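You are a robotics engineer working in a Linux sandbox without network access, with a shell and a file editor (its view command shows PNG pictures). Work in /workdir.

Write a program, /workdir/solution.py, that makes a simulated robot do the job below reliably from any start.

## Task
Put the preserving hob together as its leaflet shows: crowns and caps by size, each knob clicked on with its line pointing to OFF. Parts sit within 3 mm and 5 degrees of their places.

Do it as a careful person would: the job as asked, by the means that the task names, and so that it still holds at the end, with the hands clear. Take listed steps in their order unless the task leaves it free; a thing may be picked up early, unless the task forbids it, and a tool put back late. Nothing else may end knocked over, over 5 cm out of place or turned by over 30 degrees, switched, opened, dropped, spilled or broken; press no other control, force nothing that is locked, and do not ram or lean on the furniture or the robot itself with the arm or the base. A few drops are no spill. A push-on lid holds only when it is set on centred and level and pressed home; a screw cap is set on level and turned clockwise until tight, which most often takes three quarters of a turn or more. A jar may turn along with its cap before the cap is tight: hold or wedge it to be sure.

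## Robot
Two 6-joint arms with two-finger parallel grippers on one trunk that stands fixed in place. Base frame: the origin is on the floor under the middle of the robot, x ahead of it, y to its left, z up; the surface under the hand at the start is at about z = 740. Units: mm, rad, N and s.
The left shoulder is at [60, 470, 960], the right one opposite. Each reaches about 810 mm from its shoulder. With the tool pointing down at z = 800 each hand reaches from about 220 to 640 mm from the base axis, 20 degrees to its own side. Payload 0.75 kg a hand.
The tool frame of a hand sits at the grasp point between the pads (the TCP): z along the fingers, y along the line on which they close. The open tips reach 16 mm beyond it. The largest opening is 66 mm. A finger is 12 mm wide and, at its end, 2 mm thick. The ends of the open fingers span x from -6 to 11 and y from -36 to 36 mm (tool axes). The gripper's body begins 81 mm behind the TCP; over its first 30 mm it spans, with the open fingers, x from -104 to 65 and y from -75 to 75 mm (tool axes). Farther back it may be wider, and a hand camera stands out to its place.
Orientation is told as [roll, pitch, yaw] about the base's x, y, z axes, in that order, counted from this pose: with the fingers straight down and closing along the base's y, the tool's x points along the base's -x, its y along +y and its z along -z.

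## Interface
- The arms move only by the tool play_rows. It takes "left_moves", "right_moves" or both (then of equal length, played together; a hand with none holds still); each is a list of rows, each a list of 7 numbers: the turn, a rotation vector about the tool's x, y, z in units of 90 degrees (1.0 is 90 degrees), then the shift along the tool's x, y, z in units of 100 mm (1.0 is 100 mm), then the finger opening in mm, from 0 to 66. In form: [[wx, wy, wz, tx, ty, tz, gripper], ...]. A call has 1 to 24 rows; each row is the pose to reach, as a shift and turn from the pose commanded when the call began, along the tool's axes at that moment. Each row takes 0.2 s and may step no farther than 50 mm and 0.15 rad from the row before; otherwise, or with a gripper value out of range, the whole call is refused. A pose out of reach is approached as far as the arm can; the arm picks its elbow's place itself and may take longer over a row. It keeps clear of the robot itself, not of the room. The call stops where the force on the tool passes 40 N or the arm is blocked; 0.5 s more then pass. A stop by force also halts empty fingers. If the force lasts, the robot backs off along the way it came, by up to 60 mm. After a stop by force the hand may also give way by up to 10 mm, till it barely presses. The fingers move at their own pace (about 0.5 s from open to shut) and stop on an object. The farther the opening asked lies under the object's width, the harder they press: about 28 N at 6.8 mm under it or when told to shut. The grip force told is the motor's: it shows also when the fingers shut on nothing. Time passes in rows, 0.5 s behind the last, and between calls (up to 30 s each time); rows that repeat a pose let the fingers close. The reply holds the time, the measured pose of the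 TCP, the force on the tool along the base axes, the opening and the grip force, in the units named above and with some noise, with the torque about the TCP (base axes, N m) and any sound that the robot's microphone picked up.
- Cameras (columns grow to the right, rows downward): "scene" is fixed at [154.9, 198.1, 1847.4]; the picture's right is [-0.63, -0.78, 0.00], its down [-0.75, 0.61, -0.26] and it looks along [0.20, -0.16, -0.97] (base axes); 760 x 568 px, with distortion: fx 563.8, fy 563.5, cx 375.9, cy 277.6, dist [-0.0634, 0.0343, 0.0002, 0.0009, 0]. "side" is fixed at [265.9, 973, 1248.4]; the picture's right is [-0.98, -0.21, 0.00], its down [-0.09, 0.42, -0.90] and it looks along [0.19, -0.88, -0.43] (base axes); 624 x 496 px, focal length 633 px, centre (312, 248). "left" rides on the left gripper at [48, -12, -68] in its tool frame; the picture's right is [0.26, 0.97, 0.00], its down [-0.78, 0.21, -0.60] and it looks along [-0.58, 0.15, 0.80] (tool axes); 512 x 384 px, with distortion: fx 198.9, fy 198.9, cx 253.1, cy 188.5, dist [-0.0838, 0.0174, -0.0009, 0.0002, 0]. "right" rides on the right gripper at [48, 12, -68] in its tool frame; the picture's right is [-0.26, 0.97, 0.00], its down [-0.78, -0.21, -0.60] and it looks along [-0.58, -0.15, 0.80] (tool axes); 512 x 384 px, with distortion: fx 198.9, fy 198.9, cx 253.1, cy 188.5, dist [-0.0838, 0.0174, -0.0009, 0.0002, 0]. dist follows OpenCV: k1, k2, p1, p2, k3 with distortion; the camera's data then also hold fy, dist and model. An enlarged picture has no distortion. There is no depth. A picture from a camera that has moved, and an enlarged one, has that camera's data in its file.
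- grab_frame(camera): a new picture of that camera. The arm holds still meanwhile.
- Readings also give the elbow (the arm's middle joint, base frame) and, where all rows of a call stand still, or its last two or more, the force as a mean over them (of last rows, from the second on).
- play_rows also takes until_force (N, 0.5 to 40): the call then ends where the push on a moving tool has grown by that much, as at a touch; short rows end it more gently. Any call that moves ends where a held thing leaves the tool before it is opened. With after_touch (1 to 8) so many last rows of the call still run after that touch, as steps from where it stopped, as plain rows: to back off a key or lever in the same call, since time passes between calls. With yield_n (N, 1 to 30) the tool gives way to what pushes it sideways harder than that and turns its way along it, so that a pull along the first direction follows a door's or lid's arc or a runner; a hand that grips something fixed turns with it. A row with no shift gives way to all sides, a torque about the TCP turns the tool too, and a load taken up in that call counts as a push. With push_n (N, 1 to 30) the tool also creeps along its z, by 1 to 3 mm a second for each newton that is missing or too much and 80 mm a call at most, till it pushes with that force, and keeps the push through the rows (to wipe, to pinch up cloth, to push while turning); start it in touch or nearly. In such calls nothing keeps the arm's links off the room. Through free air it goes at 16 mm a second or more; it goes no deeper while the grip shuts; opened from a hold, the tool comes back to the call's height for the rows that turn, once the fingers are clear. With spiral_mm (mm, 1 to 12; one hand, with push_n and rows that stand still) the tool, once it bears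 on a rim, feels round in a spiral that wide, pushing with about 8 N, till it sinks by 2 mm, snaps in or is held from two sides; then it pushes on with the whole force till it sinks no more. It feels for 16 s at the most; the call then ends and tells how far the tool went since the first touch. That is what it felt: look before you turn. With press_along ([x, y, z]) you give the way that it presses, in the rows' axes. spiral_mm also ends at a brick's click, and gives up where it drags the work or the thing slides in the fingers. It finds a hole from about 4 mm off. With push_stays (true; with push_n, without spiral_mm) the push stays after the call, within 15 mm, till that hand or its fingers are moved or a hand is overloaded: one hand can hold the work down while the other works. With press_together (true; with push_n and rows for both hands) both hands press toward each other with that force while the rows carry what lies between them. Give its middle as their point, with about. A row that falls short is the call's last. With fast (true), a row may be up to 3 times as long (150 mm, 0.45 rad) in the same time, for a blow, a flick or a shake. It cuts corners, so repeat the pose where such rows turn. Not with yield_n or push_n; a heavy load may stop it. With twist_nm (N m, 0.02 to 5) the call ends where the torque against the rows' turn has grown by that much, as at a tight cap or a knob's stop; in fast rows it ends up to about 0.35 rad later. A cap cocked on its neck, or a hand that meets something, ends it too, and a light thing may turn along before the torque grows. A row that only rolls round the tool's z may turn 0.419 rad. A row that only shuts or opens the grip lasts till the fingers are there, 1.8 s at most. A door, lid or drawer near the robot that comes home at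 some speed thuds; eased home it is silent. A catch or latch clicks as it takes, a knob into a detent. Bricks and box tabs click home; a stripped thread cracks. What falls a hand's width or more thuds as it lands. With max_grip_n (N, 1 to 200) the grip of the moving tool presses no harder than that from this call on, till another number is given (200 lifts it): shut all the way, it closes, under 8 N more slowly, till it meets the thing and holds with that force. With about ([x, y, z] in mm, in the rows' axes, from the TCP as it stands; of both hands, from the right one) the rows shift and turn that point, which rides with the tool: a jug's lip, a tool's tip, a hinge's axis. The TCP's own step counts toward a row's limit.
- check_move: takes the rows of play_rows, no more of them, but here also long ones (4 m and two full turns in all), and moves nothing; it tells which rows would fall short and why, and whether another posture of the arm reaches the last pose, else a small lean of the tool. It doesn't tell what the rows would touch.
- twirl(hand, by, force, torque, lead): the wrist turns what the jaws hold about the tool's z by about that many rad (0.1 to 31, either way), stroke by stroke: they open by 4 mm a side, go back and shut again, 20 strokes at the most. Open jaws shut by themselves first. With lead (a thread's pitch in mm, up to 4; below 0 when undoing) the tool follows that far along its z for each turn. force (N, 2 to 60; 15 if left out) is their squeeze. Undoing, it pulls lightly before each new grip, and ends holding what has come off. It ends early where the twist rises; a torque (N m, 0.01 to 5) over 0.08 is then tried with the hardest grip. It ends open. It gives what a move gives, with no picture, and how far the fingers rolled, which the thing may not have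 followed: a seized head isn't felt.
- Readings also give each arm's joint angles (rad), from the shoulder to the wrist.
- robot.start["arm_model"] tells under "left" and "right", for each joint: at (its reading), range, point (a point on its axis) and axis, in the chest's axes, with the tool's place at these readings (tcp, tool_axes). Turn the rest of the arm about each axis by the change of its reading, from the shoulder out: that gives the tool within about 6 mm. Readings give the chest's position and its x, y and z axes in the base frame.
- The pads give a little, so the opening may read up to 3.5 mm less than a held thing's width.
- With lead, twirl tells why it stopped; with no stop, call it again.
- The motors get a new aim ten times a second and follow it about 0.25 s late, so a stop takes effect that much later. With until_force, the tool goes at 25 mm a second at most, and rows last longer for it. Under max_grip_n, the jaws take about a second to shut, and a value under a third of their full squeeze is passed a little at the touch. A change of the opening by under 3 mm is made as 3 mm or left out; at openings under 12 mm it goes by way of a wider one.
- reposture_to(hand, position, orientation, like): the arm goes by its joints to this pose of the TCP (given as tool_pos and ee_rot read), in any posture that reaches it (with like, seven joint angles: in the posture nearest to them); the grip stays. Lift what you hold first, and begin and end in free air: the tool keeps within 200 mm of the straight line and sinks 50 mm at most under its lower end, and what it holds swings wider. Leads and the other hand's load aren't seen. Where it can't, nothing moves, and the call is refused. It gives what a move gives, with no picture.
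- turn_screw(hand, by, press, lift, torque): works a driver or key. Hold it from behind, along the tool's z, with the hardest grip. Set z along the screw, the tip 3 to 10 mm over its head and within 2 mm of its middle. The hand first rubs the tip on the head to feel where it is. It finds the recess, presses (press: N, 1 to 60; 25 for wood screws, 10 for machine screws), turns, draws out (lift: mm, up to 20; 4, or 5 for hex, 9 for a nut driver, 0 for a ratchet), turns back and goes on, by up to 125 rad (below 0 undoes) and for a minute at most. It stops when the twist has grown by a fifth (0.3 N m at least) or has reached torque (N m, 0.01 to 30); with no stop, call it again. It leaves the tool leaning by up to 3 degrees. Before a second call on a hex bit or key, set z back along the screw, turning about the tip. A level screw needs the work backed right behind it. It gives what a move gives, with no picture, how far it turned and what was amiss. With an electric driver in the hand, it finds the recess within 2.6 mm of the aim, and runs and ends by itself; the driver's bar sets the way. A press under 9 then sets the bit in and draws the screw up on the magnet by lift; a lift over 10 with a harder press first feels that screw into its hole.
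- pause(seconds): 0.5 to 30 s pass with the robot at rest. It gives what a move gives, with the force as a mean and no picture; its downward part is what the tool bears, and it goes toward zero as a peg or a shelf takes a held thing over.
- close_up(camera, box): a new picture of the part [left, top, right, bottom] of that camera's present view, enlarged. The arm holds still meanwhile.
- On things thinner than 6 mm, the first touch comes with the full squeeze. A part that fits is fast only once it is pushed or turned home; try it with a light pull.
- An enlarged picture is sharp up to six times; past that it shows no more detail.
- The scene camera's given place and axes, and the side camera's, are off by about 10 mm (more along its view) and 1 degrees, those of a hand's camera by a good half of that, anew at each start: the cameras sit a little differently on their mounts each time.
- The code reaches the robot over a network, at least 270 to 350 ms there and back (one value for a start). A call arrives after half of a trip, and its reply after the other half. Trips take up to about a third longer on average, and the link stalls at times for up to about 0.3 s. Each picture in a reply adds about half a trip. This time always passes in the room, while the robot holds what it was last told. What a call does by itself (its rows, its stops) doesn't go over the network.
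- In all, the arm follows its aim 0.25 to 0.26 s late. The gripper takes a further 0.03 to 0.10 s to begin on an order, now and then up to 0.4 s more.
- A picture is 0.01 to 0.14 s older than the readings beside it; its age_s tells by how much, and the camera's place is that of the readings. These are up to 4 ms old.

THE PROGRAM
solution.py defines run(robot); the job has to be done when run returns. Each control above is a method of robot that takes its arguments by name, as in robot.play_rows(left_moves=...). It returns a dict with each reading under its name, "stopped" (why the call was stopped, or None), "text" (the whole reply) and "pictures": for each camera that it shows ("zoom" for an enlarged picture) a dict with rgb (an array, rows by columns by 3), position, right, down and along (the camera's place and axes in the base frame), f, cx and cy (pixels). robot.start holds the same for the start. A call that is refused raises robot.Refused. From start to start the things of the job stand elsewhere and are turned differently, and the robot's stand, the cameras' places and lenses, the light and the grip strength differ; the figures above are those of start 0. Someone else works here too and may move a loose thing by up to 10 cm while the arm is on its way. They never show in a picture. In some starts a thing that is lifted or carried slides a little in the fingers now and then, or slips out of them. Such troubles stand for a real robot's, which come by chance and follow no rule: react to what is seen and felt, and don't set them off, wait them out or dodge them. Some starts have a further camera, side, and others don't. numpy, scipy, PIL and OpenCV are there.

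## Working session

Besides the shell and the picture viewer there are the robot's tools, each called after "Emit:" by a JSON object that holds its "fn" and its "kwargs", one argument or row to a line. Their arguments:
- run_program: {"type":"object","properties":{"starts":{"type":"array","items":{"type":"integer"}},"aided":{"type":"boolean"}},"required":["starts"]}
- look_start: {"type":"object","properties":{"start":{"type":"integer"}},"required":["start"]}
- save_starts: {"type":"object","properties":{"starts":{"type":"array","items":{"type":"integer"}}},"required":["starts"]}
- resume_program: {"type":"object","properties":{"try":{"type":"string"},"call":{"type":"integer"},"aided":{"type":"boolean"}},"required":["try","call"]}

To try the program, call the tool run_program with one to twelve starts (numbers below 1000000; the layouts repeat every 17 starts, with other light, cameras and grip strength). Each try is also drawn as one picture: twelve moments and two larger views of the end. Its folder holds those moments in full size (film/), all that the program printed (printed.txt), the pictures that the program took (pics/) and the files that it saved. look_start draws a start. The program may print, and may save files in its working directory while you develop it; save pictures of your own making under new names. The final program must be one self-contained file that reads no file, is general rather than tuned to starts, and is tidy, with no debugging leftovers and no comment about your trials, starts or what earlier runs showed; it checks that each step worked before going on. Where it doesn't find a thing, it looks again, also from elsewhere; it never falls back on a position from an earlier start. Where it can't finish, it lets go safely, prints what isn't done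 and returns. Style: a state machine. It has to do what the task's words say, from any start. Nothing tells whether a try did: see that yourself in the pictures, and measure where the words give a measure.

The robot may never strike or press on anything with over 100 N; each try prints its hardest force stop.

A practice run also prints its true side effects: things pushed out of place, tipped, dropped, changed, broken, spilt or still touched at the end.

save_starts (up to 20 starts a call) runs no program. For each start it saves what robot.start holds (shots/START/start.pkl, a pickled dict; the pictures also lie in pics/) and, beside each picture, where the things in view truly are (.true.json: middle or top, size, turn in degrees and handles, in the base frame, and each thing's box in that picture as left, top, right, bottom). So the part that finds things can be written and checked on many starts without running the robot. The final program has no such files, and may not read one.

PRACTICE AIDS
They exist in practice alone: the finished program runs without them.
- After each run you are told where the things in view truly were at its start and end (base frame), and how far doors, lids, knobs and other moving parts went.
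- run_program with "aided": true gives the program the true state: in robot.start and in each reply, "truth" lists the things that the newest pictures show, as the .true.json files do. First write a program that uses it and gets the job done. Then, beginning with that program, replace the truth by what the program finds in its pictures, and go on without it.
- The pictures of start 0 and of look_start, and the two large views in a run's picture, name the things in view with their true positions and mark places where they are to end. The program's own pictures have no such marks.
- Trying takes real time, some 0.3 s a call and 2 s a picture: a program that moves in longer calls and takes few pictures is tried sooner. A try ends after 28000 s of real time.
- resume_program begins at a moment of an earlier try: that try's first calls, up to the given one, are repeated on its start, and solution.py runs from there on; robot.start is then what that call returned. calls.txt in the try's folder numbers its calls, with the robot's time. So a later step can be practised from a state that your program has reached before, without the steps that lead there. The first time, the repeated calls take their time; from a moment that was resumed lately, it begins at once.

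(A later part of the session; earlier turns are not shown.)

```bash
cd /workdir; cat src/a_geom.py src/b_view.py src/c_things.py
```

```text
from dataclasses import dataclass

import cv2
import numpy as np
from scipy.spatial import ConvexHull
from scipy.spatial.transform import Rotation


# ---------------------------------------------------------------- poses (4 x 4, mm and rad)

def pose(shift=(0, 0, 0), turn=(0, 0, 0)):
    """Pose from a shift and a rotation vector; both may be stacks."""
    shift, turn = np.broadcast_arrays(np.asarray(shift, float), np.asarray(turn, float))
    out = np.tile(np.eye(4), shift.shape[:-1] + (1, 1))
    out[..., :3, :3] = Rotation.from_rotvec(turn.reshape(-1, 3).copy()).as_matrix().reshape(shift.shape + (3,))
    out[..., :3, 3] = shift
    return out


def spin(axis, angle):
    """Turn about x, y or z (axis 0, 1, 2); the angle may be a stack."""
    angle = np.asarray(angle, float)
    out = np.tile(np.eye(4), angle.shape + (1, 1))
    i, j = (axis + 1) % 3, (axis + 2) % 3
    out[..., i, i] = out[..., j, j] = np.cos(angle)
    out[..., j, i] = np.sin(angle)
    out[..., i, j] = -np.sin(angle)
    return out


def inv(T):
    return np.linalg.inv(T)


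def carry(T, points):
    """Points of a frame, told in the frame's parent."""
    return np.asarray(points, float) @ np.swapaxes(T[..., :3, :3], -1, -2) + T[..., None, :3, 3]


def twist(T):
    """Shift and rotation vector of a pose, as six numbers."""
    turn = Rotation.from_matrix(T[..., :3, :3].reshape(-1, 3, 3)).as_rotvec()
    return np.concatenate([T[..., :3, 3], turn.reshape(T.shape[:-2] + (3,))], -1)


def wrap(angle, period=2 * np.pi):
    return (angle + period / 2) % period - period / 2


def heading(T):
    return np.arctan2(T[..., 1, 0], T[..., 0, 0])


def lean(T):
    return np.arccos(np.clip(T[..., 2, 2], -1, 1))


def unit(v):
    return v / (np.linalg.norm(v, axis=-1, keepdims=True) + 1e-12)


UP = np.array([0., 0., 1.])


# ---------------------------------------------------------------- shapes made of convex pieces

class Piece:
    """A convex solid of one colour, with points spread along its edges."""

    def __init__(self, corners, colour, spacing=2., decal=False, creases=False):
        self.corners = np.asarray(corners, float)
        self.colour, self.decal, self.creases = colour, decal, creases
        hull = ConvexHull(self.corners)
        faces = hull.equations
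        self.planes = np.unique(faces.round(5), axis=0)
        self.middle = self.corners.mean(0)
        self.radius = np.linalg.norm(self.corners - self.middle, axis=1).max()
        rows = []
        for i, k in np.ndindex(hull.neighbors.shape):
            j = hull.neighbors[i, k]
            if j > i and faces[i, :3] @ faces[j, :3] < .9999:
                a, b = self.corners[np.delete(hull.simplices[i], k)]
                length = np.linalg.norm(b - a)
                count = max(1, round(length / spacing)) if length > .3 else 0
                rows += [[a + (b - a) * (n + .5) / count, (b - a) / length, faces[i, :3], faces[j, :3]]
                         for n in range(count)]
        self.edges = np.array(rows)

    def meets(self, eye, points, margin=0., reach=np.inf):
        """Which rays from the eye through the points enter the piece within reach times their length."""
        rays = points - eye
        hit = np.linalg.norm(np.cross(unit(rays), self.middle - eye), axis=1) < self.radius + 2 * max(margin, 0)
        if hit.any():
            rate = rays[hit] @ self.planes[:, :3].T
            at = (margin - self.planes @ np.append(eye, 1)) / np.where(abs(rate) < 1e-9, 1e-9, rate)
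            enter, leave = np.where(rate < 0, at, 0).max(1), np.where(rate >= 0, at, np.inf).min(1)
            hit[hit] = (enter < leave) & (enter < np.broadcast_to(reach, hit.shape)[hit])
        return hit


def lathe(profile, x=0., y=0., sides=48):
    """Corners of a turned body from its (radius, height) profile."""
    a = np.arange(sides) * 2 * np.pi / sides
    return np.vstack([np.c_[x + r * np.cos(a), y + r * np.sin(a), np.full(sides, z)] for r, z in profile])


def block(xs, ys, zs):
    return np.array([(x, y, z) for x in xs for y in ys for z in zs], float)


def hides(eye, points, dark, things):
    """Which of the points have one of the (shape, pose) things before them, or are dark with a black one behind."""
    hidden = np.zeros(len(points), bool)
    for shape, T in things:
        back = inv(T)
        own_eye, own_points = carry(back, [eye])[0], carry(back, points)
        for piece in shape:
            if not piece.decal:
                hidden |= piece.meets(own_eye, own_points, 1., np.where(dark & (piece.colour == 'black'), np.inf, 1.))
    return hidden


# ---------------------------------------------------------------- pictures and edge fitting

def camera_pose(picture):
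    u, _, v = np.linalg.svd(np.array([picture['right'], picture['down'], picture['along']], float).T)
    T = pose(picture['position'])
    T[:3, :3] = u @ v
    return T


def likeness(rgb, colour):
    """A value that rises by about 1 from the usual background to the named colour."""
    r, g, b = rgb[..., 0], rgb[..., 1], rgb[..., 2]
    if colour == 'black':
        return -.7 * np.log(rgb.max(-1) + 25)
    if colour == 'white':
        return .7 * np.log(rgb.min(-1) + 40)
    if colour == 'brass':
        return 3 * (g - b) / (r + g + b + 30)
    if colour == 'grey':                                 # brightness and hue: a step of either sign counts
        return 2 * np.log(g + 25) + 3j * np.log((r + 40) / (b + 40))
    redness = 2 * (r - g) / (r + g + 30)
    return redness if colour == 'red' else -redness


class View:
    """A picture with the pose that its camera is believed to have."""

    def __init__(self, picture, T, blockers=()):
        self.rgb = np.asarray(picture['rgb'], np.float32)
        self.size = np.array(self.rgb.shape[1::-1])
        self.focal = np.array([picture['f'], picture.get('fy', picture['f'])])
        self.centre = np.array([picture['cx'], picture['cy']]) - .5
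        self.dist = np.array(picture.get('dist', np.zeros(5)), float)
        self.T, self.blockers = T, list(blockers)

    def local(self, points):
        return (points - self.T[:3, 3]) @ self.T[:3, :3]

    def project(self, points):
        q = self.local(points)
        depth = np.maximum(q[..., 2], 1e-3)
        x, y = q[..., 0] / depth, q[..., 1] / depth
        if self.dist.any():
            k1, k2, p1, p2, k3 = self.dist
            r = np.minimum(x * x + y * y, 6)
            gain = 1 + r * (k1 + r * (k2 + r * k3))
            x, y = (x * gain + 2 * p1 * x * y + p2 * (r + 2 * x * x),
                    y * gain + 2 * p2 * x * y + p1 * (r + 2 * y * y))
        return np.stack([x, y], -1) * self.focal + self.centre

    def shows(self, points, border=5):
        px = self.project(points)
        return ((px > border) & (px < self.size - 1 - border)).all(-1) & (self.local(points)[..., 2] > 15)

    def on_plane(self, px, z):
        """Where the rays through these pixels meet the level plane at height z."""
        matrix = np.array([[self.focal[0], 0, self.centre[0]], [0, self.focal[1], self.centre[1]], [0, 0, 1]])
        flat = cv2.undistortPoints(np.array(px, float).reshape(-1, 1, 2), matrix, self.dist).reshape(-1, 2)
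        rays = np.c_[flat, np.ones(len(flat))] @ self.T[:3, :3].T
        return self.T[:3, 3] + rays * ((z - self.T[2, 3]) / rays[:, 2:])

    def sample(self, px):
        px = np.asarray(px, np.float32)
        return cv2.remap(self.rgb, px[..., 0], px[..., 1], cv2.INTER_LINEAR, borderMode=cv2.BORDER_REPLICATE)

    def scale(self, points):
        """Pixels per millimetre at the points."""
        return self.focal[0] / np.maximum(self.local(points)[..., 2], 15)


def outline(view, shape, T, blockers=()):
    """Visible edge points of a shape: places in its frame, outward normals in the picture, colours."""
    eye = carry(inv(T), [view.T[:3, 3]])[0]
    found, colours = [], []
    for piece in shape:
        point, _, n1, n2 = piece.edges.transpose(1, 0, 2)
        front1, front2 = ((eye - point) * n1).sum(1) > 0, ((eye - point) * n2).sum(1) > 0
        edges = piece.edges[(front1 != front2) | (piece.creases & front1 & front2 & ((n1 * n2).sum(1) < .3))]
        edges = edges[view.shows(carry(T, edges[:, 0]))] if piece.colour else edges[:0]
        for other in shape:
            if other is not piece and not other.decal and len(edges):
                reach = np.inf if other.colour == piece.colour and not piece.decal else .999
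                edges = edges[~other.meets(eye, edges[:, 0], -.02, reach)]
        found.append(edges)
        colours += [piece.colour] * len(edges)
    edges, colours = np.vstack(found), np.array(colours, str)
    clear = ~hides(view.T[:3, 3], carry(T, edges[:, 0]), colours == 'black', view.blockers + list(blockers))
    point, along, n1, n2 = edges[clear].transpose(1, 0, 2)
    px = view.project(carry(T, point))
    tangent = unit(view.project(carry(T, point + .1 * along)) - px)
    normal = np.c_[-tangent[:, 1], tangent[:, 0]]
    outward = view.project(carry(T, point + .1 * unit(n1 + n2))) - px
    return point, normal * np.where((normal * outward).sum(1) < 0, -1, 1)[:, None], colours[clear]


def edge_strength(view, px, normal, colours, reach):
    """How much of an edge of each point's colour lies at the offsets -reach .. reach px along its normal."""
    steps = np.arange(-reach - 2, reach + 3.)
    side = np.c_[-normal[:, 1], normal[:, 0]]
    rgb = sum(view.sample((px + k * side)[:, None] + steps[:, None] * normal[:, None]) for k in (-1.5, 0, 1.5)) / 3
    strength = np.zeros((len(px), 2 * reach + 1))
    for colour in np.unique(colours):
        f = likeness(rgb[colours == colour], colour)
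        drop = (f[:, :-4] + f[:, 1:-3] - f[:, 3:-1] - f[:, 4:]) / 2
        strength[colours == colour] = abs(drop) if colour == 'grey' else drop
    return strength, rgb[:, 2:-2]


def match_edges(view, shape, T, span, blockers=()):
    """For each visible edge point the best edge in the picture within span mm, and whether there is one."""
    point, normal, colours = outline(view, shape, T, blockers)
    if not len(point):
        return point, normal, np.zeros((0, 2)), np.zeros(0, bool)
    px = view.project(carry(T, point))
    limit = np.clip(span * view.scale(carry(T, point)), 2.5, 80)
    reach = int(limit.max()) + 4
    strength, rgb = edge_strength(view, px, normal, colours, reach)
    offsets = np.arange(-reach, reach + 1)
    peak = (strength >= np.roll(strength, 1, 1)) & (strength >= np.roll(strength, -1, 1))
    near = offsets / limit[:, None]
    merit = np.where(peak & (abs(near) <= 1), np.tanh(2 * strength) * np.exp(-.7 * near ** 2), -1)
    best = np.clip(merit.argmax(1), 3, 2 * reach - 3)
    rows = np.arange(len(best))
    found = (merit[rows, best] > 0) & (strength[rows, best] > .12)
    window = rgb[rows[:, None], best[:, None] + np.arange(-3, 4)]
    change = window[:, -1] - window[:, 0]
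    part = ((window - window[:, :1]) * change[:, None]).sum(2) / ((change ** 2).sum(1, keepdims=True) + 1e-6)
    shift = offsets[best] + np.clip(3.5 - part.clip(0, 1).sum(1), -1.5, 1.5)
    return point, normal, px + normal * shift[:, None], found


class Fit:
    """The pose of a shape that best explains the edges in some views.

    The spread gives the standard deviation of the first guess along and about the axes of the
    pivot frame. `info` is the information of the pictures alone in that frame, and `share` the
    part of the expected edge points that were found in their place."""

    def __init__(self, views, shape, guess, spread, spans, pivot=None, blockers=(), begin=None):
        pivot = guess if pivot is None else pivot
        place = lambda x: pivot @ pose(x[..., :3], x[..., 3:]) @ inv(pivot) @ guess
        prior = np.diag(1 / np.maximum(spread, 1e-6) ** 2)
        x = np.zeros(6) if begin is None else twist(inv(pivot) @ begin @ inv(guess) @ pivot)
        nudge = np.vstack([np.zeros(6), np.eye(6) * 1e-5])
        for span in spans:
            matches = [(view, *match_edges(view, shape, place(x), span, blockers)) for view in views]
            soft = np.concatenate([np.maximum(span / 4 * view.scale(carry(place(x), point)), .6)
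                                   for view, point, *_ in matches])
            found = np.concatenate([m[4] for m in matches])
            for _ in range(4):
                poses = place(x + nudge)
                miss = np.hstack([((view.project(carry(poses, point)) - px) * normal).sum(-1)
                                  for view, point, normal, px, _ in matches])
                slope = (miss[1:] - miss[0]) / 1e-5
                weight = found / (1 + (miss[0] / soft) ** 2) ** 2 / (2 * soft) ** 2
                self.info = slope * weight @ slope.T
                x = x - np.linalg.solve(self.info + prior, slope * weight @ miss[0] + prior @ x)
        self.T, self.x, self.matches = place(x), x, matches
        self.good = found & (abs(miss[0]) < 2 * soft)
        self.count = int(self.good.sum())
        self.share = self.count / max(len(found), 20)
        self.doubt = np.sqrt(np.diag(np.linalg.inv(self.info + prior)))


# ---------------------------------------------------------------- the hob, its parts and the hand

TABLE = 740.
DECK, PLATE = 42., 47.                                   # heights of the hob's top and plates over the table
BURNERS = {'large': (125., 29.), 'small': (0., 21.), 'medium': (-125., 25.)}    # y on the hob, crown radius
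BURNER_X, STEM_X = 30., -66.


def prism(x=0., y=0., half=(0., 0.), radius=0., top=0.):
    """An obstacle: a rounded upright block, solid down to the table."""
    return x, y, *half, radius, top


@dataclass(eq=False)
class Kind:
    """What is known about one sort of part. Its frame is at the middle of its foot."""
    name: str
    shape: list
    prisms: list
    radius: float
    height: float
    symmetry: int           # how many turns about z look alike; 0 for a round part
    least_share: float      # of its edges must be found for it to count as seen
    width: float            # between the fingers
    grips: list             # where the fingertips may go, the best first
    seats: list             # its places, in the hob's frame
    depth: float            # how far it sinks from first meeting its seat
    let_go: float           # how far above its seat the fingers may open


def tube_kind():
    shape = [Piece(lathe([(7.5, 0), (9, 1.5), (9, 24)]), 'brass', 1.),
             Piece(lathe([(10.5, 24), (10.5, 41), (8.5, 43)]), 'brass', 1.),
             Piece(lathe([(5.25, 43), (5.25, 43.01)], sides=24), 'black', decal=True)]
    return Kind('mixer tube', shape, [prism(radius=10.5, top=43)], radius=10.5, height=43, symmetry=0,
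                least_share=.3, width=21, grips=[(0, 0, 30), (0, 0, 37)], depth=25, let_go=11,
                seats=[(BURNER_X, y, PLATE - 25) for y, _ in BURNERS.values()])


def crown_kind(size):
    y, r = BURNERS[size]
    shape = [Piece(lathe([(r - 6.5, 0), (r - 5.5, 1), (r - 5.5, 7)]), None),
             Piece(lathe([(r, 7), (r, 25)]), 'grey', creases=True),
             Piece(lathe([(12.5, 25), (12.5, 25.01)]), 'grey', decal=True)]
    return Kind(size + ' crown', shape, [prism(radius=r, top=25)], radius=r, height=25, symmetry=0,
                least_share=.55, width=2 * r, grips=[(0, 0, 14)], depth=17, let_go=0,
                seats=[(BURNER_X, y, PLATE + 1)])


def cap_kind(size):
    y, r = BURNERS[size][0], BURNERS[size][1] + 1
    shape = [Piece(lathe([(9.5, 0), (10.5, 1), (10.5, 6)]), 'black'),
             Piece(lathe([(r, 6), (r, 13), (.7 * r, 14.4), (.35 * r, 15.2), (1, 15.5)]), 'black')]
    return Kind(size + ' cap', shape, [prism(radius=r, top=15.5)], radius=r, height=15.5, symmetry=0,
                least_share=.65, width=2 * r, grips=[(0, 0, 6.5)], depth=6, let_go=0,
                seats=[(BURNER_X, y, PLATE + 20)])


def support_kind():
    side = [block((48.2, 55), (-55, 55), (0, 8.3)), block((48.4, 54.5), (-3.3, 3.3), (8.3, 50.9)),
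            block((18.3, 54.5), (-3.3, 3.3), (43.9, 50.9))]
    shape = [Piece(carry(spin(2, k * np.pi / 2), corners), 'black', 3.) for k in range(4) for corners in side]
    prisms = [p for s in (1, -1) for p in (
        prism(s * 36.5, 0, (18.5, 3.5), top=52), prism(0, s * 36.5, (3.5, 18.5), top=52),
        prism(s * 51.5, 0, (3.5, 55), top=8), prism(0, s * 51.5, (55, 3.5), top=8))]
    return Kind('pan support', shape, prisms, radius=78, height=52, symmetry=4,
                least_share=.65, width=7, grips=[(-27, 0, 44)], depth=5, let_go=0,
                seats=[(BURNER_X, y, DECK) for y, _ in BURNERS.values()])


def knob_kind():
    ridge = np.vstack([block((-17, 17), (-4, 4), (13, 25)), block((-15, 15), (-6, 6), (13, 25)),
                       block((-15, 15), (-4, 4), (27,))])
    shape = [Piece(lathe([(18, 0), (18, 13.5)]), 'black'), Piece(ridge, 'black'),
             Piece(block((3.5, 15.5), (-1.25, 1.25), (27, 27.01)), 'white', .7, decal=True)]
    return Kind('knob', shape, [prism(radius=18, top=13.5), prism(half=(17, 6), top=27)], radius=18, height=27,
                symmetry=1, least_share=.65, width=12, grips=[(0, 0, 18)], depth=12, let_go=1.5,
                seats=[(STEM_X, y, DECK + .3) for y, _ in BURNERS.values()])


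TUBE, SUPPORT, KNOB = tube_kind(), support_kind(), knob_kind()
CROWNS, CAPS = [crown_kind(size) for size in BURNERS], [cap_kind(size) for size in BURNERS]
STEPS = [[TUBE], CROWNS, CAPS, [SUPPORT], [KNOB]]        # in the leaflet's order
KINDS = [kind for step in STEPS for kind in step]


def hob_model():
    shape = [Piece(block((-100, 100), (-195, 195), (8, DECK)), 'red', 6.)]
    prisms = [prism(half=(100, 195), top=DECK), prism(0, -205, (100, 10), top=30)]
    for y, r in BURNERS.values():
        shape += [
            Piece(block((BURNER_X - 47, BURNER_X + 47), (y - 47, y + 47), (PLATE - .01, PLATE)), 'steel', 4., True),
            Piece(block((-45, -39), (y - 1.2, y + 1.2), (DECK, DECK + .01)), 'white', 1.5, True),
            Piece(lathe([(3, DECK), (3, DECK + 11), (2, DECK + 12)], STEM_X, y, 16), 'brass', 1.5),
            Piece(lathe([(r + 2, PLATE), (r + 2, PLATE + 8)], BURNER_X, y, 16), None, 50.),
            Piece(lathe([(2.5, PLATE), (2.5, PLATE + 20)], BURNER_X + 27, y - 26, 6), None, 50.)]
        prisms += [prism(BURNER_X, y, (47, 47), top=PLATE), prism(BURNER_X, y, radius=r + 2, top=PLATE + 8),
                   prism(BURNER_X + 27, y - 26, radius=2.5, top=PLATE + 20), prism(STEM_X, y, radius=3, top=DECK + 12)]
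    return shape, prisms


HOB, HOB_PRISMS = hob_model()
LEAFLET = [Piece(carry(spin(1, .61), block((0, .5), (-213, 213), (0, 297))), 'white', 8.)]     # it leans back
LEAFLET_PRISMS = [prism(97 + k * 20, 0, (100, 218), top=30 + k * 29) for k in range(9)]

# The hand's frame has the tool's axes and lies midway between the fingertips.
TIPS = pose((2.5, 0, 16))
MOUNTS = {'left': inv(TIPS) @ pose((47.7, -12.8, -67.8), (-.5435, -.419, 1.2638)),
          'right': inv(TIPS) @ pose((47.7, 12.8, -67.8), (-.448, -.582, 1.7592))}


def finger_corners(back):
    """Cross-section of the +y finger at a distance behind its tip, with the hand shut."""
    inner, outer = 4.95 + .368 * back, 4.95 + .193 * back
    return np.vstack([block((-inner, inner), (.102 * back,), (-back,)),
                      block((-outer, outer), (1.8 + .446 * back,), (-back,))])


FINGER_ENDS = [Piece(np.vstack([finger_corners(0), finger_corners(30)]) * (1, s, 1), 'black', 1.) for s in (1, -1)]
FINGER_ROOTS = [Piece(np.vstack([finger_corners(30), finger_corners(72) + (1, 0, 0)]) * (1, s, 1), 'black', 50.)
                for s in (1, -1)]


def fingers_at(T, opening):
    """The fingers as things that block the view."""
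    return [([end, root], T @ pose((0, s * opening / 2, 0)))
            for end, root, s in zip(FINGER_ENDS, FINGER_ROOTS, (1, -1))]


def finger_shape(opening):
    """The ends of both fingers, with only the edges that show against the background."""
    shape = [Piece(end.corners + (0, s * opening / 2, 0), 'black', 1.) for end, s in zip(FINGER_ENDS, (1, -1))]
    for piece in shape:
        piece.edges = piece.edges[piece.edges[:, 0, 2] > -29.5]
    return shape
```

```bash
cd /workdir; cat src/d_arm.py src/e_scene.py src/f_move.py
```

```text
# ---------------------------------------------------------------- arm kinematics and calibration

SHOULDERS = {'left': np.array([60., 470., 960.]), 'right': np.array([60., -470., 960.])}
UPPER_ARM, FOREARM, WRIST = 305.9, 299.5, 199.7
DOWN = np.diag([-1., 1., -1., 1.])                       # the tool with zero roll, pitch and yaw
FLANGE = pose((WRIST, 0, 0)) @ spin(1, np.pi / 2)


def forward(q):
    """Tool pose from the shoulder for the joint angles (waist, shoulder, elbow, roll, pitch, roll)."""
    q = np.moveaxis(q, -1, 0)
    return (spin(2, q[0]) @ spin(1, q[1]) @ pose((UPPER_ARM, 0, 0)) @ spin(1, q[2]) @ pose((FOREARM, 0, 0))
            @ spin(0, q[3]) @ spin(1, q[4]) @ spin(0, q[5]) @ FLANGE)


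def backward(T):
    """Elbow-up joint angles for a tool pose from the shoulder; out of reach the elbow angle is zero."""
    wrist = T @ inv(FLANGE)
    x, y, z = np.moveaxis(wrist[..., :3, 3], -1, 0)
    waist = np.arctan2(y, x)
    elbow = np.arccos(np.clip((x * x + y * y + z * z - UPPER_ARM ** 2 - FOREARM ** 2) / (2 * UPPER_ARM * FOREARM), -1, 1))
    shoulder = -np.arctan2(z, np.hypot(x, y)) - np.arctan2(FOREARM * np.sin(elbow), UPPER_ARM + FOREARM * np.cos(elbow))
    m = spin(1, -shoulder - elbow) @ spin(2, -waist) @ wrist
    return np.stack([waist, shoulder, elbow, np.arctan2(m[..., 1, 0], -m[..., 2, 0]),
                     np.arccos(np.clip(m[..., 0, 0], -1, 1)), np.arctan2(m[..., 0, 1], m[..., 0, 2])], -1)


class Calibration:
    """How the hand's true pose follows from the joint angles that the motors tell.

    The unknowns are the shoulder's pose, a slack at the hand, and for each joint an offset and a
    gain, with a sag under gravity at the shoulder and elbow."""

    SPREAD = np.r_[[15] * 2, 8, [.01] * 2, .025, [1.5] * 3, [.01] * 3, [.03] * 3, [.04] * 3, [.015] * 6, [.03] * 2]
    TYPICAL = np.array([0, -.8, 1.1, 0, 1.2, 0])

    def __init__(self, side):
        self.shoulder = pose(SHOULDERS[side])
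        self.values = np.zeros(len(self.SPREAD))
        self.sightings = []

    def joint_error(self, q, v):
        error = v[12:18] + v[18:24] * (q - self.TYPICAL)
        error[..., 1] += v[24] * (np.cos(q[..., 1]) - np.cos(self.TYPICAL[1]))
        error[..., 2] += v[25] * (np.cos(q[..., 1] + q[..., 2]) - 1)
        return error

    def ends(self, v):
        return self.shoulder @ pose(v[:3], v[3:6]), TIPS @ pose(v[6:9], v[9:12])

    def hand(self, q, v=None):
        v = self.values if v is None else v
        base, tips = self.ends(v)
        return base @ forward(q + self.joint_error(q, v)) @ tips

    def joints(self, hand):
        base, tips = self.ends(self.values)
        q = true = backward(inv(base) @ hand @ inv(tips))
        for _ in range(3):
            q = true - self.joint_error(q, self.values)
        q[..., 2] *= true[..., 2] > 0
        return q

    def learn(self, q, hand, info):
        """Take in that the hand was seen at a pose, with that information in its own frame."""
        slop = np.diag(np.r_[[.5] * 3, [.003] * 3] ** 2)
        cover = np.linalg.inv(info + np.diag(np.r_[[1e-4] * 3, [1.] * 3])) + slop
        self.sightings.append((q, inv(hand), np.linalg.cholesky(np.linalg.inv(cover)).T))
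        qs, backs, roots = map(np.array, zip(*self.sightings))
        misses = lambda v: (roots @ twist(backs @ self.hand(qs, v))[..., None])[..., 0]
        for _ in range(3):
            miss = misses(self.values)
            weight = np.repeat(1 / np.sqrt(1 + (miss ** 2).sum(1) / 30), 6)
            slope = np.array([(misses(self.values + step) - miss).ravel() * 1e3 * weight
                              for step in np.diag(self.SPREAD) * 1e-3])
            self.values -= self.SPREAD * np.linalg.solve(
                slope @ slope.T + np.eye(len(slope)), slope @ (miss.ravel() * weight) + self.values / self.SPREAD)


def fit_mount(pictures, side, opening):
    """The hand camera's pose on the hand, from the fingers in its pictures, and how well they fit."""
    views, shape = [View(picture, MOUNTS[side]) for picture in pictures], finger_shape(opening)
    spread = np.r_[[7] * 3, [.01] * 3]
    fits = [Fit(views, shape, np.eye(4), spread, (12, 8, 4, 2, 1, .6), MOUNTS[side],
                begin=pose(MOUNTS[side][:3, :3] @ (dx, dy, 0)))
            for dx, dy in ((0, 0), (9, 0), (-9, 0), (0, 9), (0, -9))]
    best = max(fits, key=lambda fit: fit.count)
    return inv(best.T) @ MOUNTS[side], best.share


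# ---------------------------------------------------------------- the scene camera

WORK_AREA = np.array([(215., -580.), (860., 670.)])      # corners of the part of the table that is searched
MAP_SCALE = 1.4                                          # pixels per mm of the view from straight above


def zoom_box(picture, centre, factor):
    """The box about a pixel that enlarges the picture by a factor."""
    size = np.array(picture['rgb'].shape[1::-1])
    half = size / factor / 2
    centre = np.clip(centre, half, size - half)
    return [int(v) for v in np.r_[centre - half, centre + half].round()]


def level(T, z):
    """The pose set upright at a height."""
    return pose((*T[:2, 3], z), (0, 0, heading(T)))


def rough_hob(view):
    """The hob's pose from the red patch of its size, or None."""
    red = cv2.morphologyEx((likeness(view.rgb, 'red') > .45).astype(np.uint8), cv2.MORPH_OPEN, np.ones((3, 3)))
    best, least = None, 90.
    for contour in cv2.findContours(red, cv2.RETR_EXTERNAL, cv2.CHAIN_APPROX_NONE)[0]:
        if len(contour) > 100:
            rim = view.on_plane(contour[:, 0], TABLE + .7 * DECK)[:, :2]
            centre, size, angle = cv2.minAreaRect(rim.astype(np.float32))
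            misfit = abs(min(size) - 205) + abs(max(size) - 395)
            if misfit < least and (WORK_AREA[0] < centre).all() and (centre < WORK_AREA[1]).all():
                yaw = wrap(np.radians(angle + 90 * (size[0] > size[1])), np.pi)
                best, least = pose((*centre, TABLE), (0, 0, yaw)), misfit
    return best


def from_above(views):
    """Join enlarged views of one camera into a picture that looks straight down on the work area."""
    eye = views[0].T[:3, 3]
    T = pose(eye)
    T[:3, :3] = [[0, -1, 0], [-1, 0, 0], [0, 0, -1]]
    width, height = ((WORK_AREA[1] - WORK_AREA[0])[::-1] * MAP_SCALE).astype(int)
    cy, cx = (WORK_AREA[1] - eye[:2]) * MAP_SCALE + .5
    rgb = np.full((height, width, 3), 128)
    top = View({'rgb': rgb, 'f': MAP_SCALE * (eye[2] - TABLE), 'cx': cx, 'cy': cy}, T)
    corners = block(*WORK_AREA.T, (TABLE,))
    for view in views:
        warp = cv2.getPerspectiveTransform(np.float32(view.project(corners) - 2), np.float32(top.project(corners)))
        cv2.warpPerspective(view.rgb[2:-2, 2:-2], warp, (width, height), top.rgb, borderMode=cv2.BORDER_TRANSPARENT)
    return top


def table_front(top, hob):
    """How far in front of the hob's middle the table ends."""
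    xs = -np.arange(140., 400.)
    points = carry(hob, block(xs, np.arange(-200., 200., 4.), (0,))).reshape(len(xs), -1, 3)
    rgb = np.log(top.sample(top.project(points)) + 10)
    step = np.median(np.linalg.norm(rgb[3:] - rgb[:-3], axis=2), axis=1)
    ends = (step > .3) | ~top.shows(points[3:]).all(1)
    return -xs[ends.argmax() if ends.any() else -1]


def find_leaflet(top, hob):
    """The pose of the leaflet's foot, behind the hob."""
    fits = [Fit([top], LEAFLET, hob @ pose((x, y, 0), (0, 0, yaw)), np.r_[40, 40, 0, 0, 0, .15], (40, 25, 12, 6, 3))
            for x in (150, 200) for y in (-100, -50, 0, 50, 100) for yaw in (-.13, .13)]
    return max(fits, key=lambda fit: fit.count).T


def flat_marks(kind):
    """Edges that look the same from anywhere above: their colour, height, and points and normals for each turn."""
    a = np.arange(24) * np.pi / 12
    ring = np.c_[np.cos(a), np.sin(a)]
    if kind is SUPPORT:
        side = np.array([(x, y, nx, 0) for x, nx in ((55.5, 1), (47.3, -1)) for y in (-40, -27, -14, 14, 27, 40)])
        turns = np.arange(20) * np.pi / 40
        frames = [spin(2, turn + np.arange(4) * np.pi / 2)[:, :2, :2].transpose(0, 2, 1) for turn in turns]
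        return 'black', 4, [(t, np.vstack(side[:, :2] @ f), np.vstack(side[:, 2:] @ f)) for t, f in zip(turns, frames)]
    if kind in CROWNS:
        return 'grey', 25, [(0, np.vstack([ring * kind.radius, ring * 12]), np.vstack([ring, ring]))]
    return ('brass', 34, [(0, ring * 10.5, ring)]) if kind is TUBE else ('black', 9, [(0, ring * kind.radius, ring)])


def candidates(top, kind, floor, count):
    """The most likely poses of a kind of part that stands at the floor's height."""
    colour, height, turns = flat_marks(kind)
    shrink = 2
    small = cv2.resize(top.rgb, None, fx=1 / shrink, fy=1 / shrink, interpolation=cv2.INTER_AREA)
    f = likeness(cv2.GaussianBlur(small, (0, 0), .7), colour)
    gy, gx = np.gradient(f)
    norm = np.hypot(abs(gx), abs(gy)) + .05
    gx, gy = np.pad(gx / norm, 70), np.pad(gy / norm, 70)
    scale = top.scale(np.array([0, 0, floor + height])) / shrink
    scores = np.zeros((len(turns), *f.shape), np.float32)
    for score, (_, points, normals) in zip(scores, turns):
        for (row, column), (nx, ny) in zip((70 - points * scale).round().astype(int), normals):
            window = np.s_[row:row + f.shape[0], column:column + f.shape[1]]
            drop = gy[window] * np.float32(nx) + gx[window] * np.float32(ny)
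            score += abs(drop) if colour == 'grey' else drop
    best = scores.max(0) / len(turns[0][1])
    rows, columns = np.nonzero((best >= cv2.dilate(best, np.ones((11, 11)))) & (best > .22))
    order = np.argsort(-best[rows, columns])[:count]
    if not len(order):
        return []
    rows, columns = rows[order], columns[order]
    places = top.on_plane((np.c_[columns, rows] + .5) * shrink - .5, floor + height)
    return [pose((x, y, floor), (0, 0, turns[k][0]))
            for (x, y, _), k in zip(places, scores[:, rows, columns].argmax(0))]


def knob_turn(view, T):
    """The knob's pose turned so that its line lies on the brightest stripe of its top."""
    turned = T @ spin(2, np.arange(72) * np.pi / 36)
    stripe = block((6, 8, 10, 12, 14), (0,), (KNOB.height,))
    return turned[view.sample(view.project(carry(turned, stripe))).min(2).mean(1).argmax()]


def looks_right(view, kind, T):
    """Whether the picture has the colours that a loose part of this kind would give it."""
    def ring(radius, z):
        return view.sample(view.project(carry(T, lathe([(radius, z)], sides=16)))[None])[0]

    def light(radius, z):
        return np.median(ring(radius, z).max(1))

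    around = np.percentile(ring(kind.radius + 14, 9).max(1), 70)
    if kind is TUBE:
        return np.median(likeness(ring(7, 43), 'brass')) > .5 and light(3, 43) < .7 * light(7, 43)
    if kind in CROWNS:
        return light(6, 25) < .8 * light(17, 25) and light(17, 25) > .55 * around
    return kind is SUPPORT or light(.75 * kind.radius, 13.5) < .68 * around


def fit_standing(view, kind, guess, things=()):
    """Fit a part that stands level near the guess; None if there is none."""
    spread = np.r_[4, 4, 0, 0, 0, .1 * bool(kind.symmetry)]
    if kind is KNOB:
        guess = knob_turn(view, Fit([view], kind.shape[:1], guess, spread * (1, 1, 1, 1, 1, 0), (4, 2)).T)
    fit = Fit([view], kind.shape, guess, spread, (5 if kind is TUBE else 3, 2, 2), blockers=things)
    return fit if fit.share > kind.least_share and looks_right(view, kind, fit.T) else None


class SceneCamera:
    """The fixed camera, set right against the hob."""

    def __init__(self, robot):
        self.robot = robot
        self.T = camera_pose(robot.start['pictures']['scene'])

    def whole(self):
        self.frame = self.robot.grab_frame(camera='scene')['pictures']['scene']
        return View(self.frame, self.T)

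    def enlarged(self, px, factor):
        reply = self.robot.close_up(camera='scene', box=zoom_box(self.frame, px, factor))
        return View(reply['pictures']['zoom'], self.T)

    def near(self, point, factor):
        return self.enlarged(View(self.frame, self.T).project(np.asarray(point)), factor)

    def calibrate(self):
        """Find the hob and correct the camera's pose so that the hob stands on the table. None if not seen."""
        whole = self.whole()
        guess = rough_hob(whole)
        if guess is None:
            return None
        spread = np.r_[25, 25, 35, [.025] * 3]
        fit = Fit([whole], HOB, guess, spread, (25, 15, 8, 4, 2), self.T)
        views = [self.near(point, 4) for point in carry(fit.T, [(0, -110, DECK), (0, 110, DECK)])]
        fit = Fit(views, HOB, guess, spread, (5, 3, 1.5, .8, .5), self.T, begin=fit.T)
        if fit.share < .5:
            return None
        hob = level(fit.T, TABLE)
        self.T = hob @ inv(fit.T) @ self.T
        return hob

    def overview(self):
        """A sharp picture of the work area from straight above."""
        whole = self.whole()
        xs, ys = (np.linspace(low + 20, high - 60, 25) for low, high in WORK_AREA.T)
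        px = whole.project(block(xs, ys, (TABLE,)))
        px = px[((px > 0) & (px < whole.size)).all(1)]
        step = whole.size / 3 - 8
        cells = np.unique(((px - px.min(0)) // step), axis=0)
        return from_above([self.enlarged(px.min(0) + (cell + .5) * step, 3) for cell in cells])


# ---------------------------------------------------------------- moving an arm

OPEN = 66.
FULL_REACH = 596.                                        # shoulder to wrist, with the elbow still a little bent
WRIST_BEHIND = WRIST + TIPS[2, 3]                        # from the fingertips to the wrist


def hand_pose(position, yaw, tilt):
    """The hand facing along yaw, its fingers tilted forward from straight down."""
    return pose(position) @ spin(2, yaw) @ spin(1, -np.asarray(tilt)) @ DOWN


def sweep(shoulder, start, end, count):
    """Hand poses that swing the wrist about the shoulder while the fingertips change height evenly."""
    def polar(T):
        x, y, _ = T[:3, 3] - WRIST_BEHIND * T[:3, 2] - shoulder
        bearing = np.arctan2(y, x)
        angles = Rotation.from_matrix((spin(2, -bearing) @ T @ DOWN)[:3, :3]).as_euler('xyz')
        return np.r_[bearing, np.hypot(x, y), T[2, 3], angles]

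    bearing, radius, z, roll, pitch, yaw = np.linspace(polar(start), polar(end), count).T
    path = spin(2, bearing + yaw) @ spin(1, pitch) @ spin(0, roll) @ DOWN
    wrist = shoulder + np.c_[radius * np.cos(bearing), radius * np.sin(bearing), 0 * z]
    path[:, :3, 3] = wrist + WRIST_BEHIND * path[:, :3, 2]
    path[:, 2, 3] = z
    return path


def straight(start, end, count):
    change = twist(inv(start) @ end) * np.linspace(0, 1, count)[:, None]
    return start @ pose(change[:, :3], change[:, 3:])


def within_reach(shoulder, path):
    """The hand poses, drawn in towards the shoulder where the arm would be stretched."""
    wrist = path[:, :3, 3] - WRIST_BEHIND * path[:, :3, 2] - shoulder
    room = np.sqrt(FULL_REACH ** 2 - wrist[:, 2] ** 2) / np.linalg.norm(wrist[:, :2], axis=1)
    return pose(wrist * (1, 1, 0) * np.minimum(room - 1, 0)[:, None]) @ path


def trail(q, trend):
    """How far the joints come to rest from their command, by sag and by friction against the way they went."""
    lever = np.linalg.norm(forward(q)[:2, 3]) / 500
    sag = np.array([0, .025 * lever - .004, .007, 0, .001, 0])
    return sag - trend * np.array([.0045, .003 + .0095 * lever, .0055, .001, .0015, .0045])


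class Arm:
    """One arm: its commanded pose, its readings and its camera."""

    def __init__(self, robot, side):
        self.robot, self.side = robot, side
        self.calibration = Calibration(side)
        self.mount = MOUNTS[side]
        self.reply = robot.start
        self.command = self.reading()
        self.opening = OPEN
        self.trend = np.zeros(6)                         # the way each joint went last
        self.droop, self.droop_doubt = np.zeros(6), 1.   # sag beyond the expected, and how little it is known
        self.camera_offsets = []
        self.synced = False
        self.heard = ''

    def reading(self):
        roll, pitch, yaw = self.reply[self.side + '_ee_rot']
        return pose(self.reply[self.side + '_tool_pos']) @ spin(2, yaw) @ spin(1, pitch) @ spin(0, roll) @ DOWN

    def angles(self, tool):
        return backward(inv(self.calibration.shoulder) @ tool)

    def hand(self):
        return self.calibration.hand(self.angles(self.reading()))

    def shoulder(self):
        return self.calibration.ends(self.calibration.values)[0][:3, 3]

    def width(self):
        return self.reply[self.side + '_grip_width']

    def play(self, tools, **options):
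        """Command the tool poses row by row. False if the robot stopped the move."""
        for first in range(0, len(tools), 24):
            rows = twist(inv(self.command) @ np.array(tools[first:first + 24]))
            moves = [[*(row[3:] * 2 / np.pi).tolist(), *(row[:3] / 100).tolist(), float(self.opening)] for row in rows]
            self.reply = self.robot.play_rows(**{self.side + '_moves': moves}, **options)
            self.heard += self.reply['text'].partition('heard:')[2].partition('\n')[0]
            if self.reply['stopped']:
                self.command, self.synced = self.reading(), False
                return False
            self.command = tools[first:first + 24][-1]
        return True

    def sync(self):
        """Make the commanded pose known again; the hand has to be in free air."""
        self.command = pose(3 * UP) @ self.reading()
        angles = Rotation.from_matrix((self.command @ DOWN)[:3, :3]).as_euler('xyz')
        self.reply = self.robot.reposture_to(
            hand=self.side, position=self.command[:3, 3].tolist(), orientation=angles.tolist(),
            like=[float(a) for a in self.reply[self.side + '_joint angles']])
        self.synced, self.trend = True, np.zeros(6)

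    def follow(self, path, step=42., free=True, **options):
        """Lead the hand along a dense path of true poses, at most `step` mm a row, allowing for sag and friction."""
        q = self.calibration.joints(path)
        now = self.angles(self.reading())
        last_leg = q[-1] - q[max(0, len(q) - 1 - max(1, len(q) // 8))]
        moving = abs(q[-1] - now) > .002
        trend = np.where(abs(last_leg) > .002, np.sign(last_leg), np.where(moving, np.sign(q[-1] - now), self.trend))
        ramp = np.linspace(0, 1, len(q))[:, None] ** .3
        lead = (self.angles(self.command) - q[0]) * (1 - ramp) - (trail(q[-1], trend) + self.droop) * ramp
        aims = q + lead
        aims[:, 2] = np.maximum(aims[:, 2], .15)
        tools = self.calibration.shoulder @ forward(aims)
        change = twist(inv(tools[:-1]) @ tools[1:])
        effort = np.maximum(np.linalg.norm(change[:, :3], axis=1) / step, np.linalg.norm(change[:, 3:], axis=1) / .135)
        effort = np.r_[0, np.cumsum(effort + 1e-9)]
        pace = np.ones(int(effort[-1]) + 1) if effort[-1] < 2 else np.r_[.5, np.ones(int(effort[-1])), .5, .2]
        marks = np.cumsum(pace) / pace.sum() * effort[-1]
        aims = np.stack([np.interp(marks, effort, column) for column in aims.T], 1)
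        done = self.play(list(self.calibration.shoulder @ forward(np.vstack([aims, aims[-1]]))), **options)
        self.trend = trend
        self.droop_doubt += .15 + (abs(q[-1] - now).max() / .15) ** 2
        if done and free:
            gain = self.droop_doubt / (self.droop_doubt + 1)
            self.droop += gain * np.clip(self.angles(self.reading()) - q[-1], -.03, .03)
            self.droop_doubt = gain
        return done

    def swing(self, end):
        """Move the hand round the shoulder, through air that is known to be free."""
        return self.follow(within_reach(self.shoulder(), sweep(self.shoulder(), self.hand(), end, 80)))

    def shift(self, target, step=42., **options):
        """Move the hand in a straight line."""
        return self.follow(straight(self.hand(), target, 25), step, **options)

    def settle(self, target, point=(0, 0, 0), slack=(.6, .6, 1.2, .012), tries=5):
        """Bring a point of the hand to where the target pose has it, within the slack in x, y, z and yaw."""
        for _ in range(tries):
            hand = self.hand()
            miss = np.r_[carry(hand, [point])[0] - carry(target, [point])[0], heading(hand @ inv(target))]
            if (abs(miss) < slack).all():
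                return True
            if not self.shift(target):
                break
        return False

    def relax(self):
        """Command the arm to where it is, so that it neither presses nor pulls."""
        q, self.trend = self.angles(self.reading()), np.zeros(6)
        rest = self.calibration.shoulder @ forward(q - trail(q, self.trend) - self.droop)
        return self.play(list(straight(self.command, rest, 4)[1:]))

    def grip(self, opening):
        self.opening = opening
        self.droop_doubt += 2
        return self.play([self.command] * 2)

    def push(self):
        """The force with which the hand presses down."""
        return self.reply[self.side + '_wrist_force'][2]

    def view(self, picture, q, blockers=()):
        """The view of a picture that this hand's camera took at these joint angles."""
        hand = self.calibration.hand(q)
        view = View(picture, hand @ self.mount, fingers_at(hand, self.width()) + list(blockers))
        view.hand, view.q, view.picture = hand, q, picture
        return view

    def angles_in(self, picture):
        """The joint angles at which the camera was where the picture says."""
        tool = camera_pose(picture) @ inv(TIPS @ MOUNTS[self.side])
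        self.camera_offsets.append(self.reading()[:3, 3] - tool[:3, 3])
        return self.angles(pose(np.median(self.camera_offsets, axis=0)) @ tool)

    def look(self, blockers=()):
        picture = self.robot.grab_frame(camera=self.side)['pictures'][self.side]
        return self.view(picture, self.angles_in(picture), blockers)

    def look_closer(self, whole, points, blockers=()):
        """An enlarged view of the region that the points take up in the whole view."""
        px = np.clip(whole.project(points), 0, whole.size)
        factor = np.clip((whole.size / (np.ptp(px, axis=0) + 30)).min(), 1.3, 4)
        box = zoom_box(whole.picture, (px.min(0) + px.max(0)) / 2, factor)
        picture = self.robot.close_up(camera=self.side, box=box)['pictures']['zoom']
        return self.view(picture, self.angles_in(picture), blockers)

    def parking(self):
        y = np.sign(SHOULDERS[self.side][1])
        return hand_pose((40, 200 * y, 985), np.arctan2(-270 * y, -20), 0)
```

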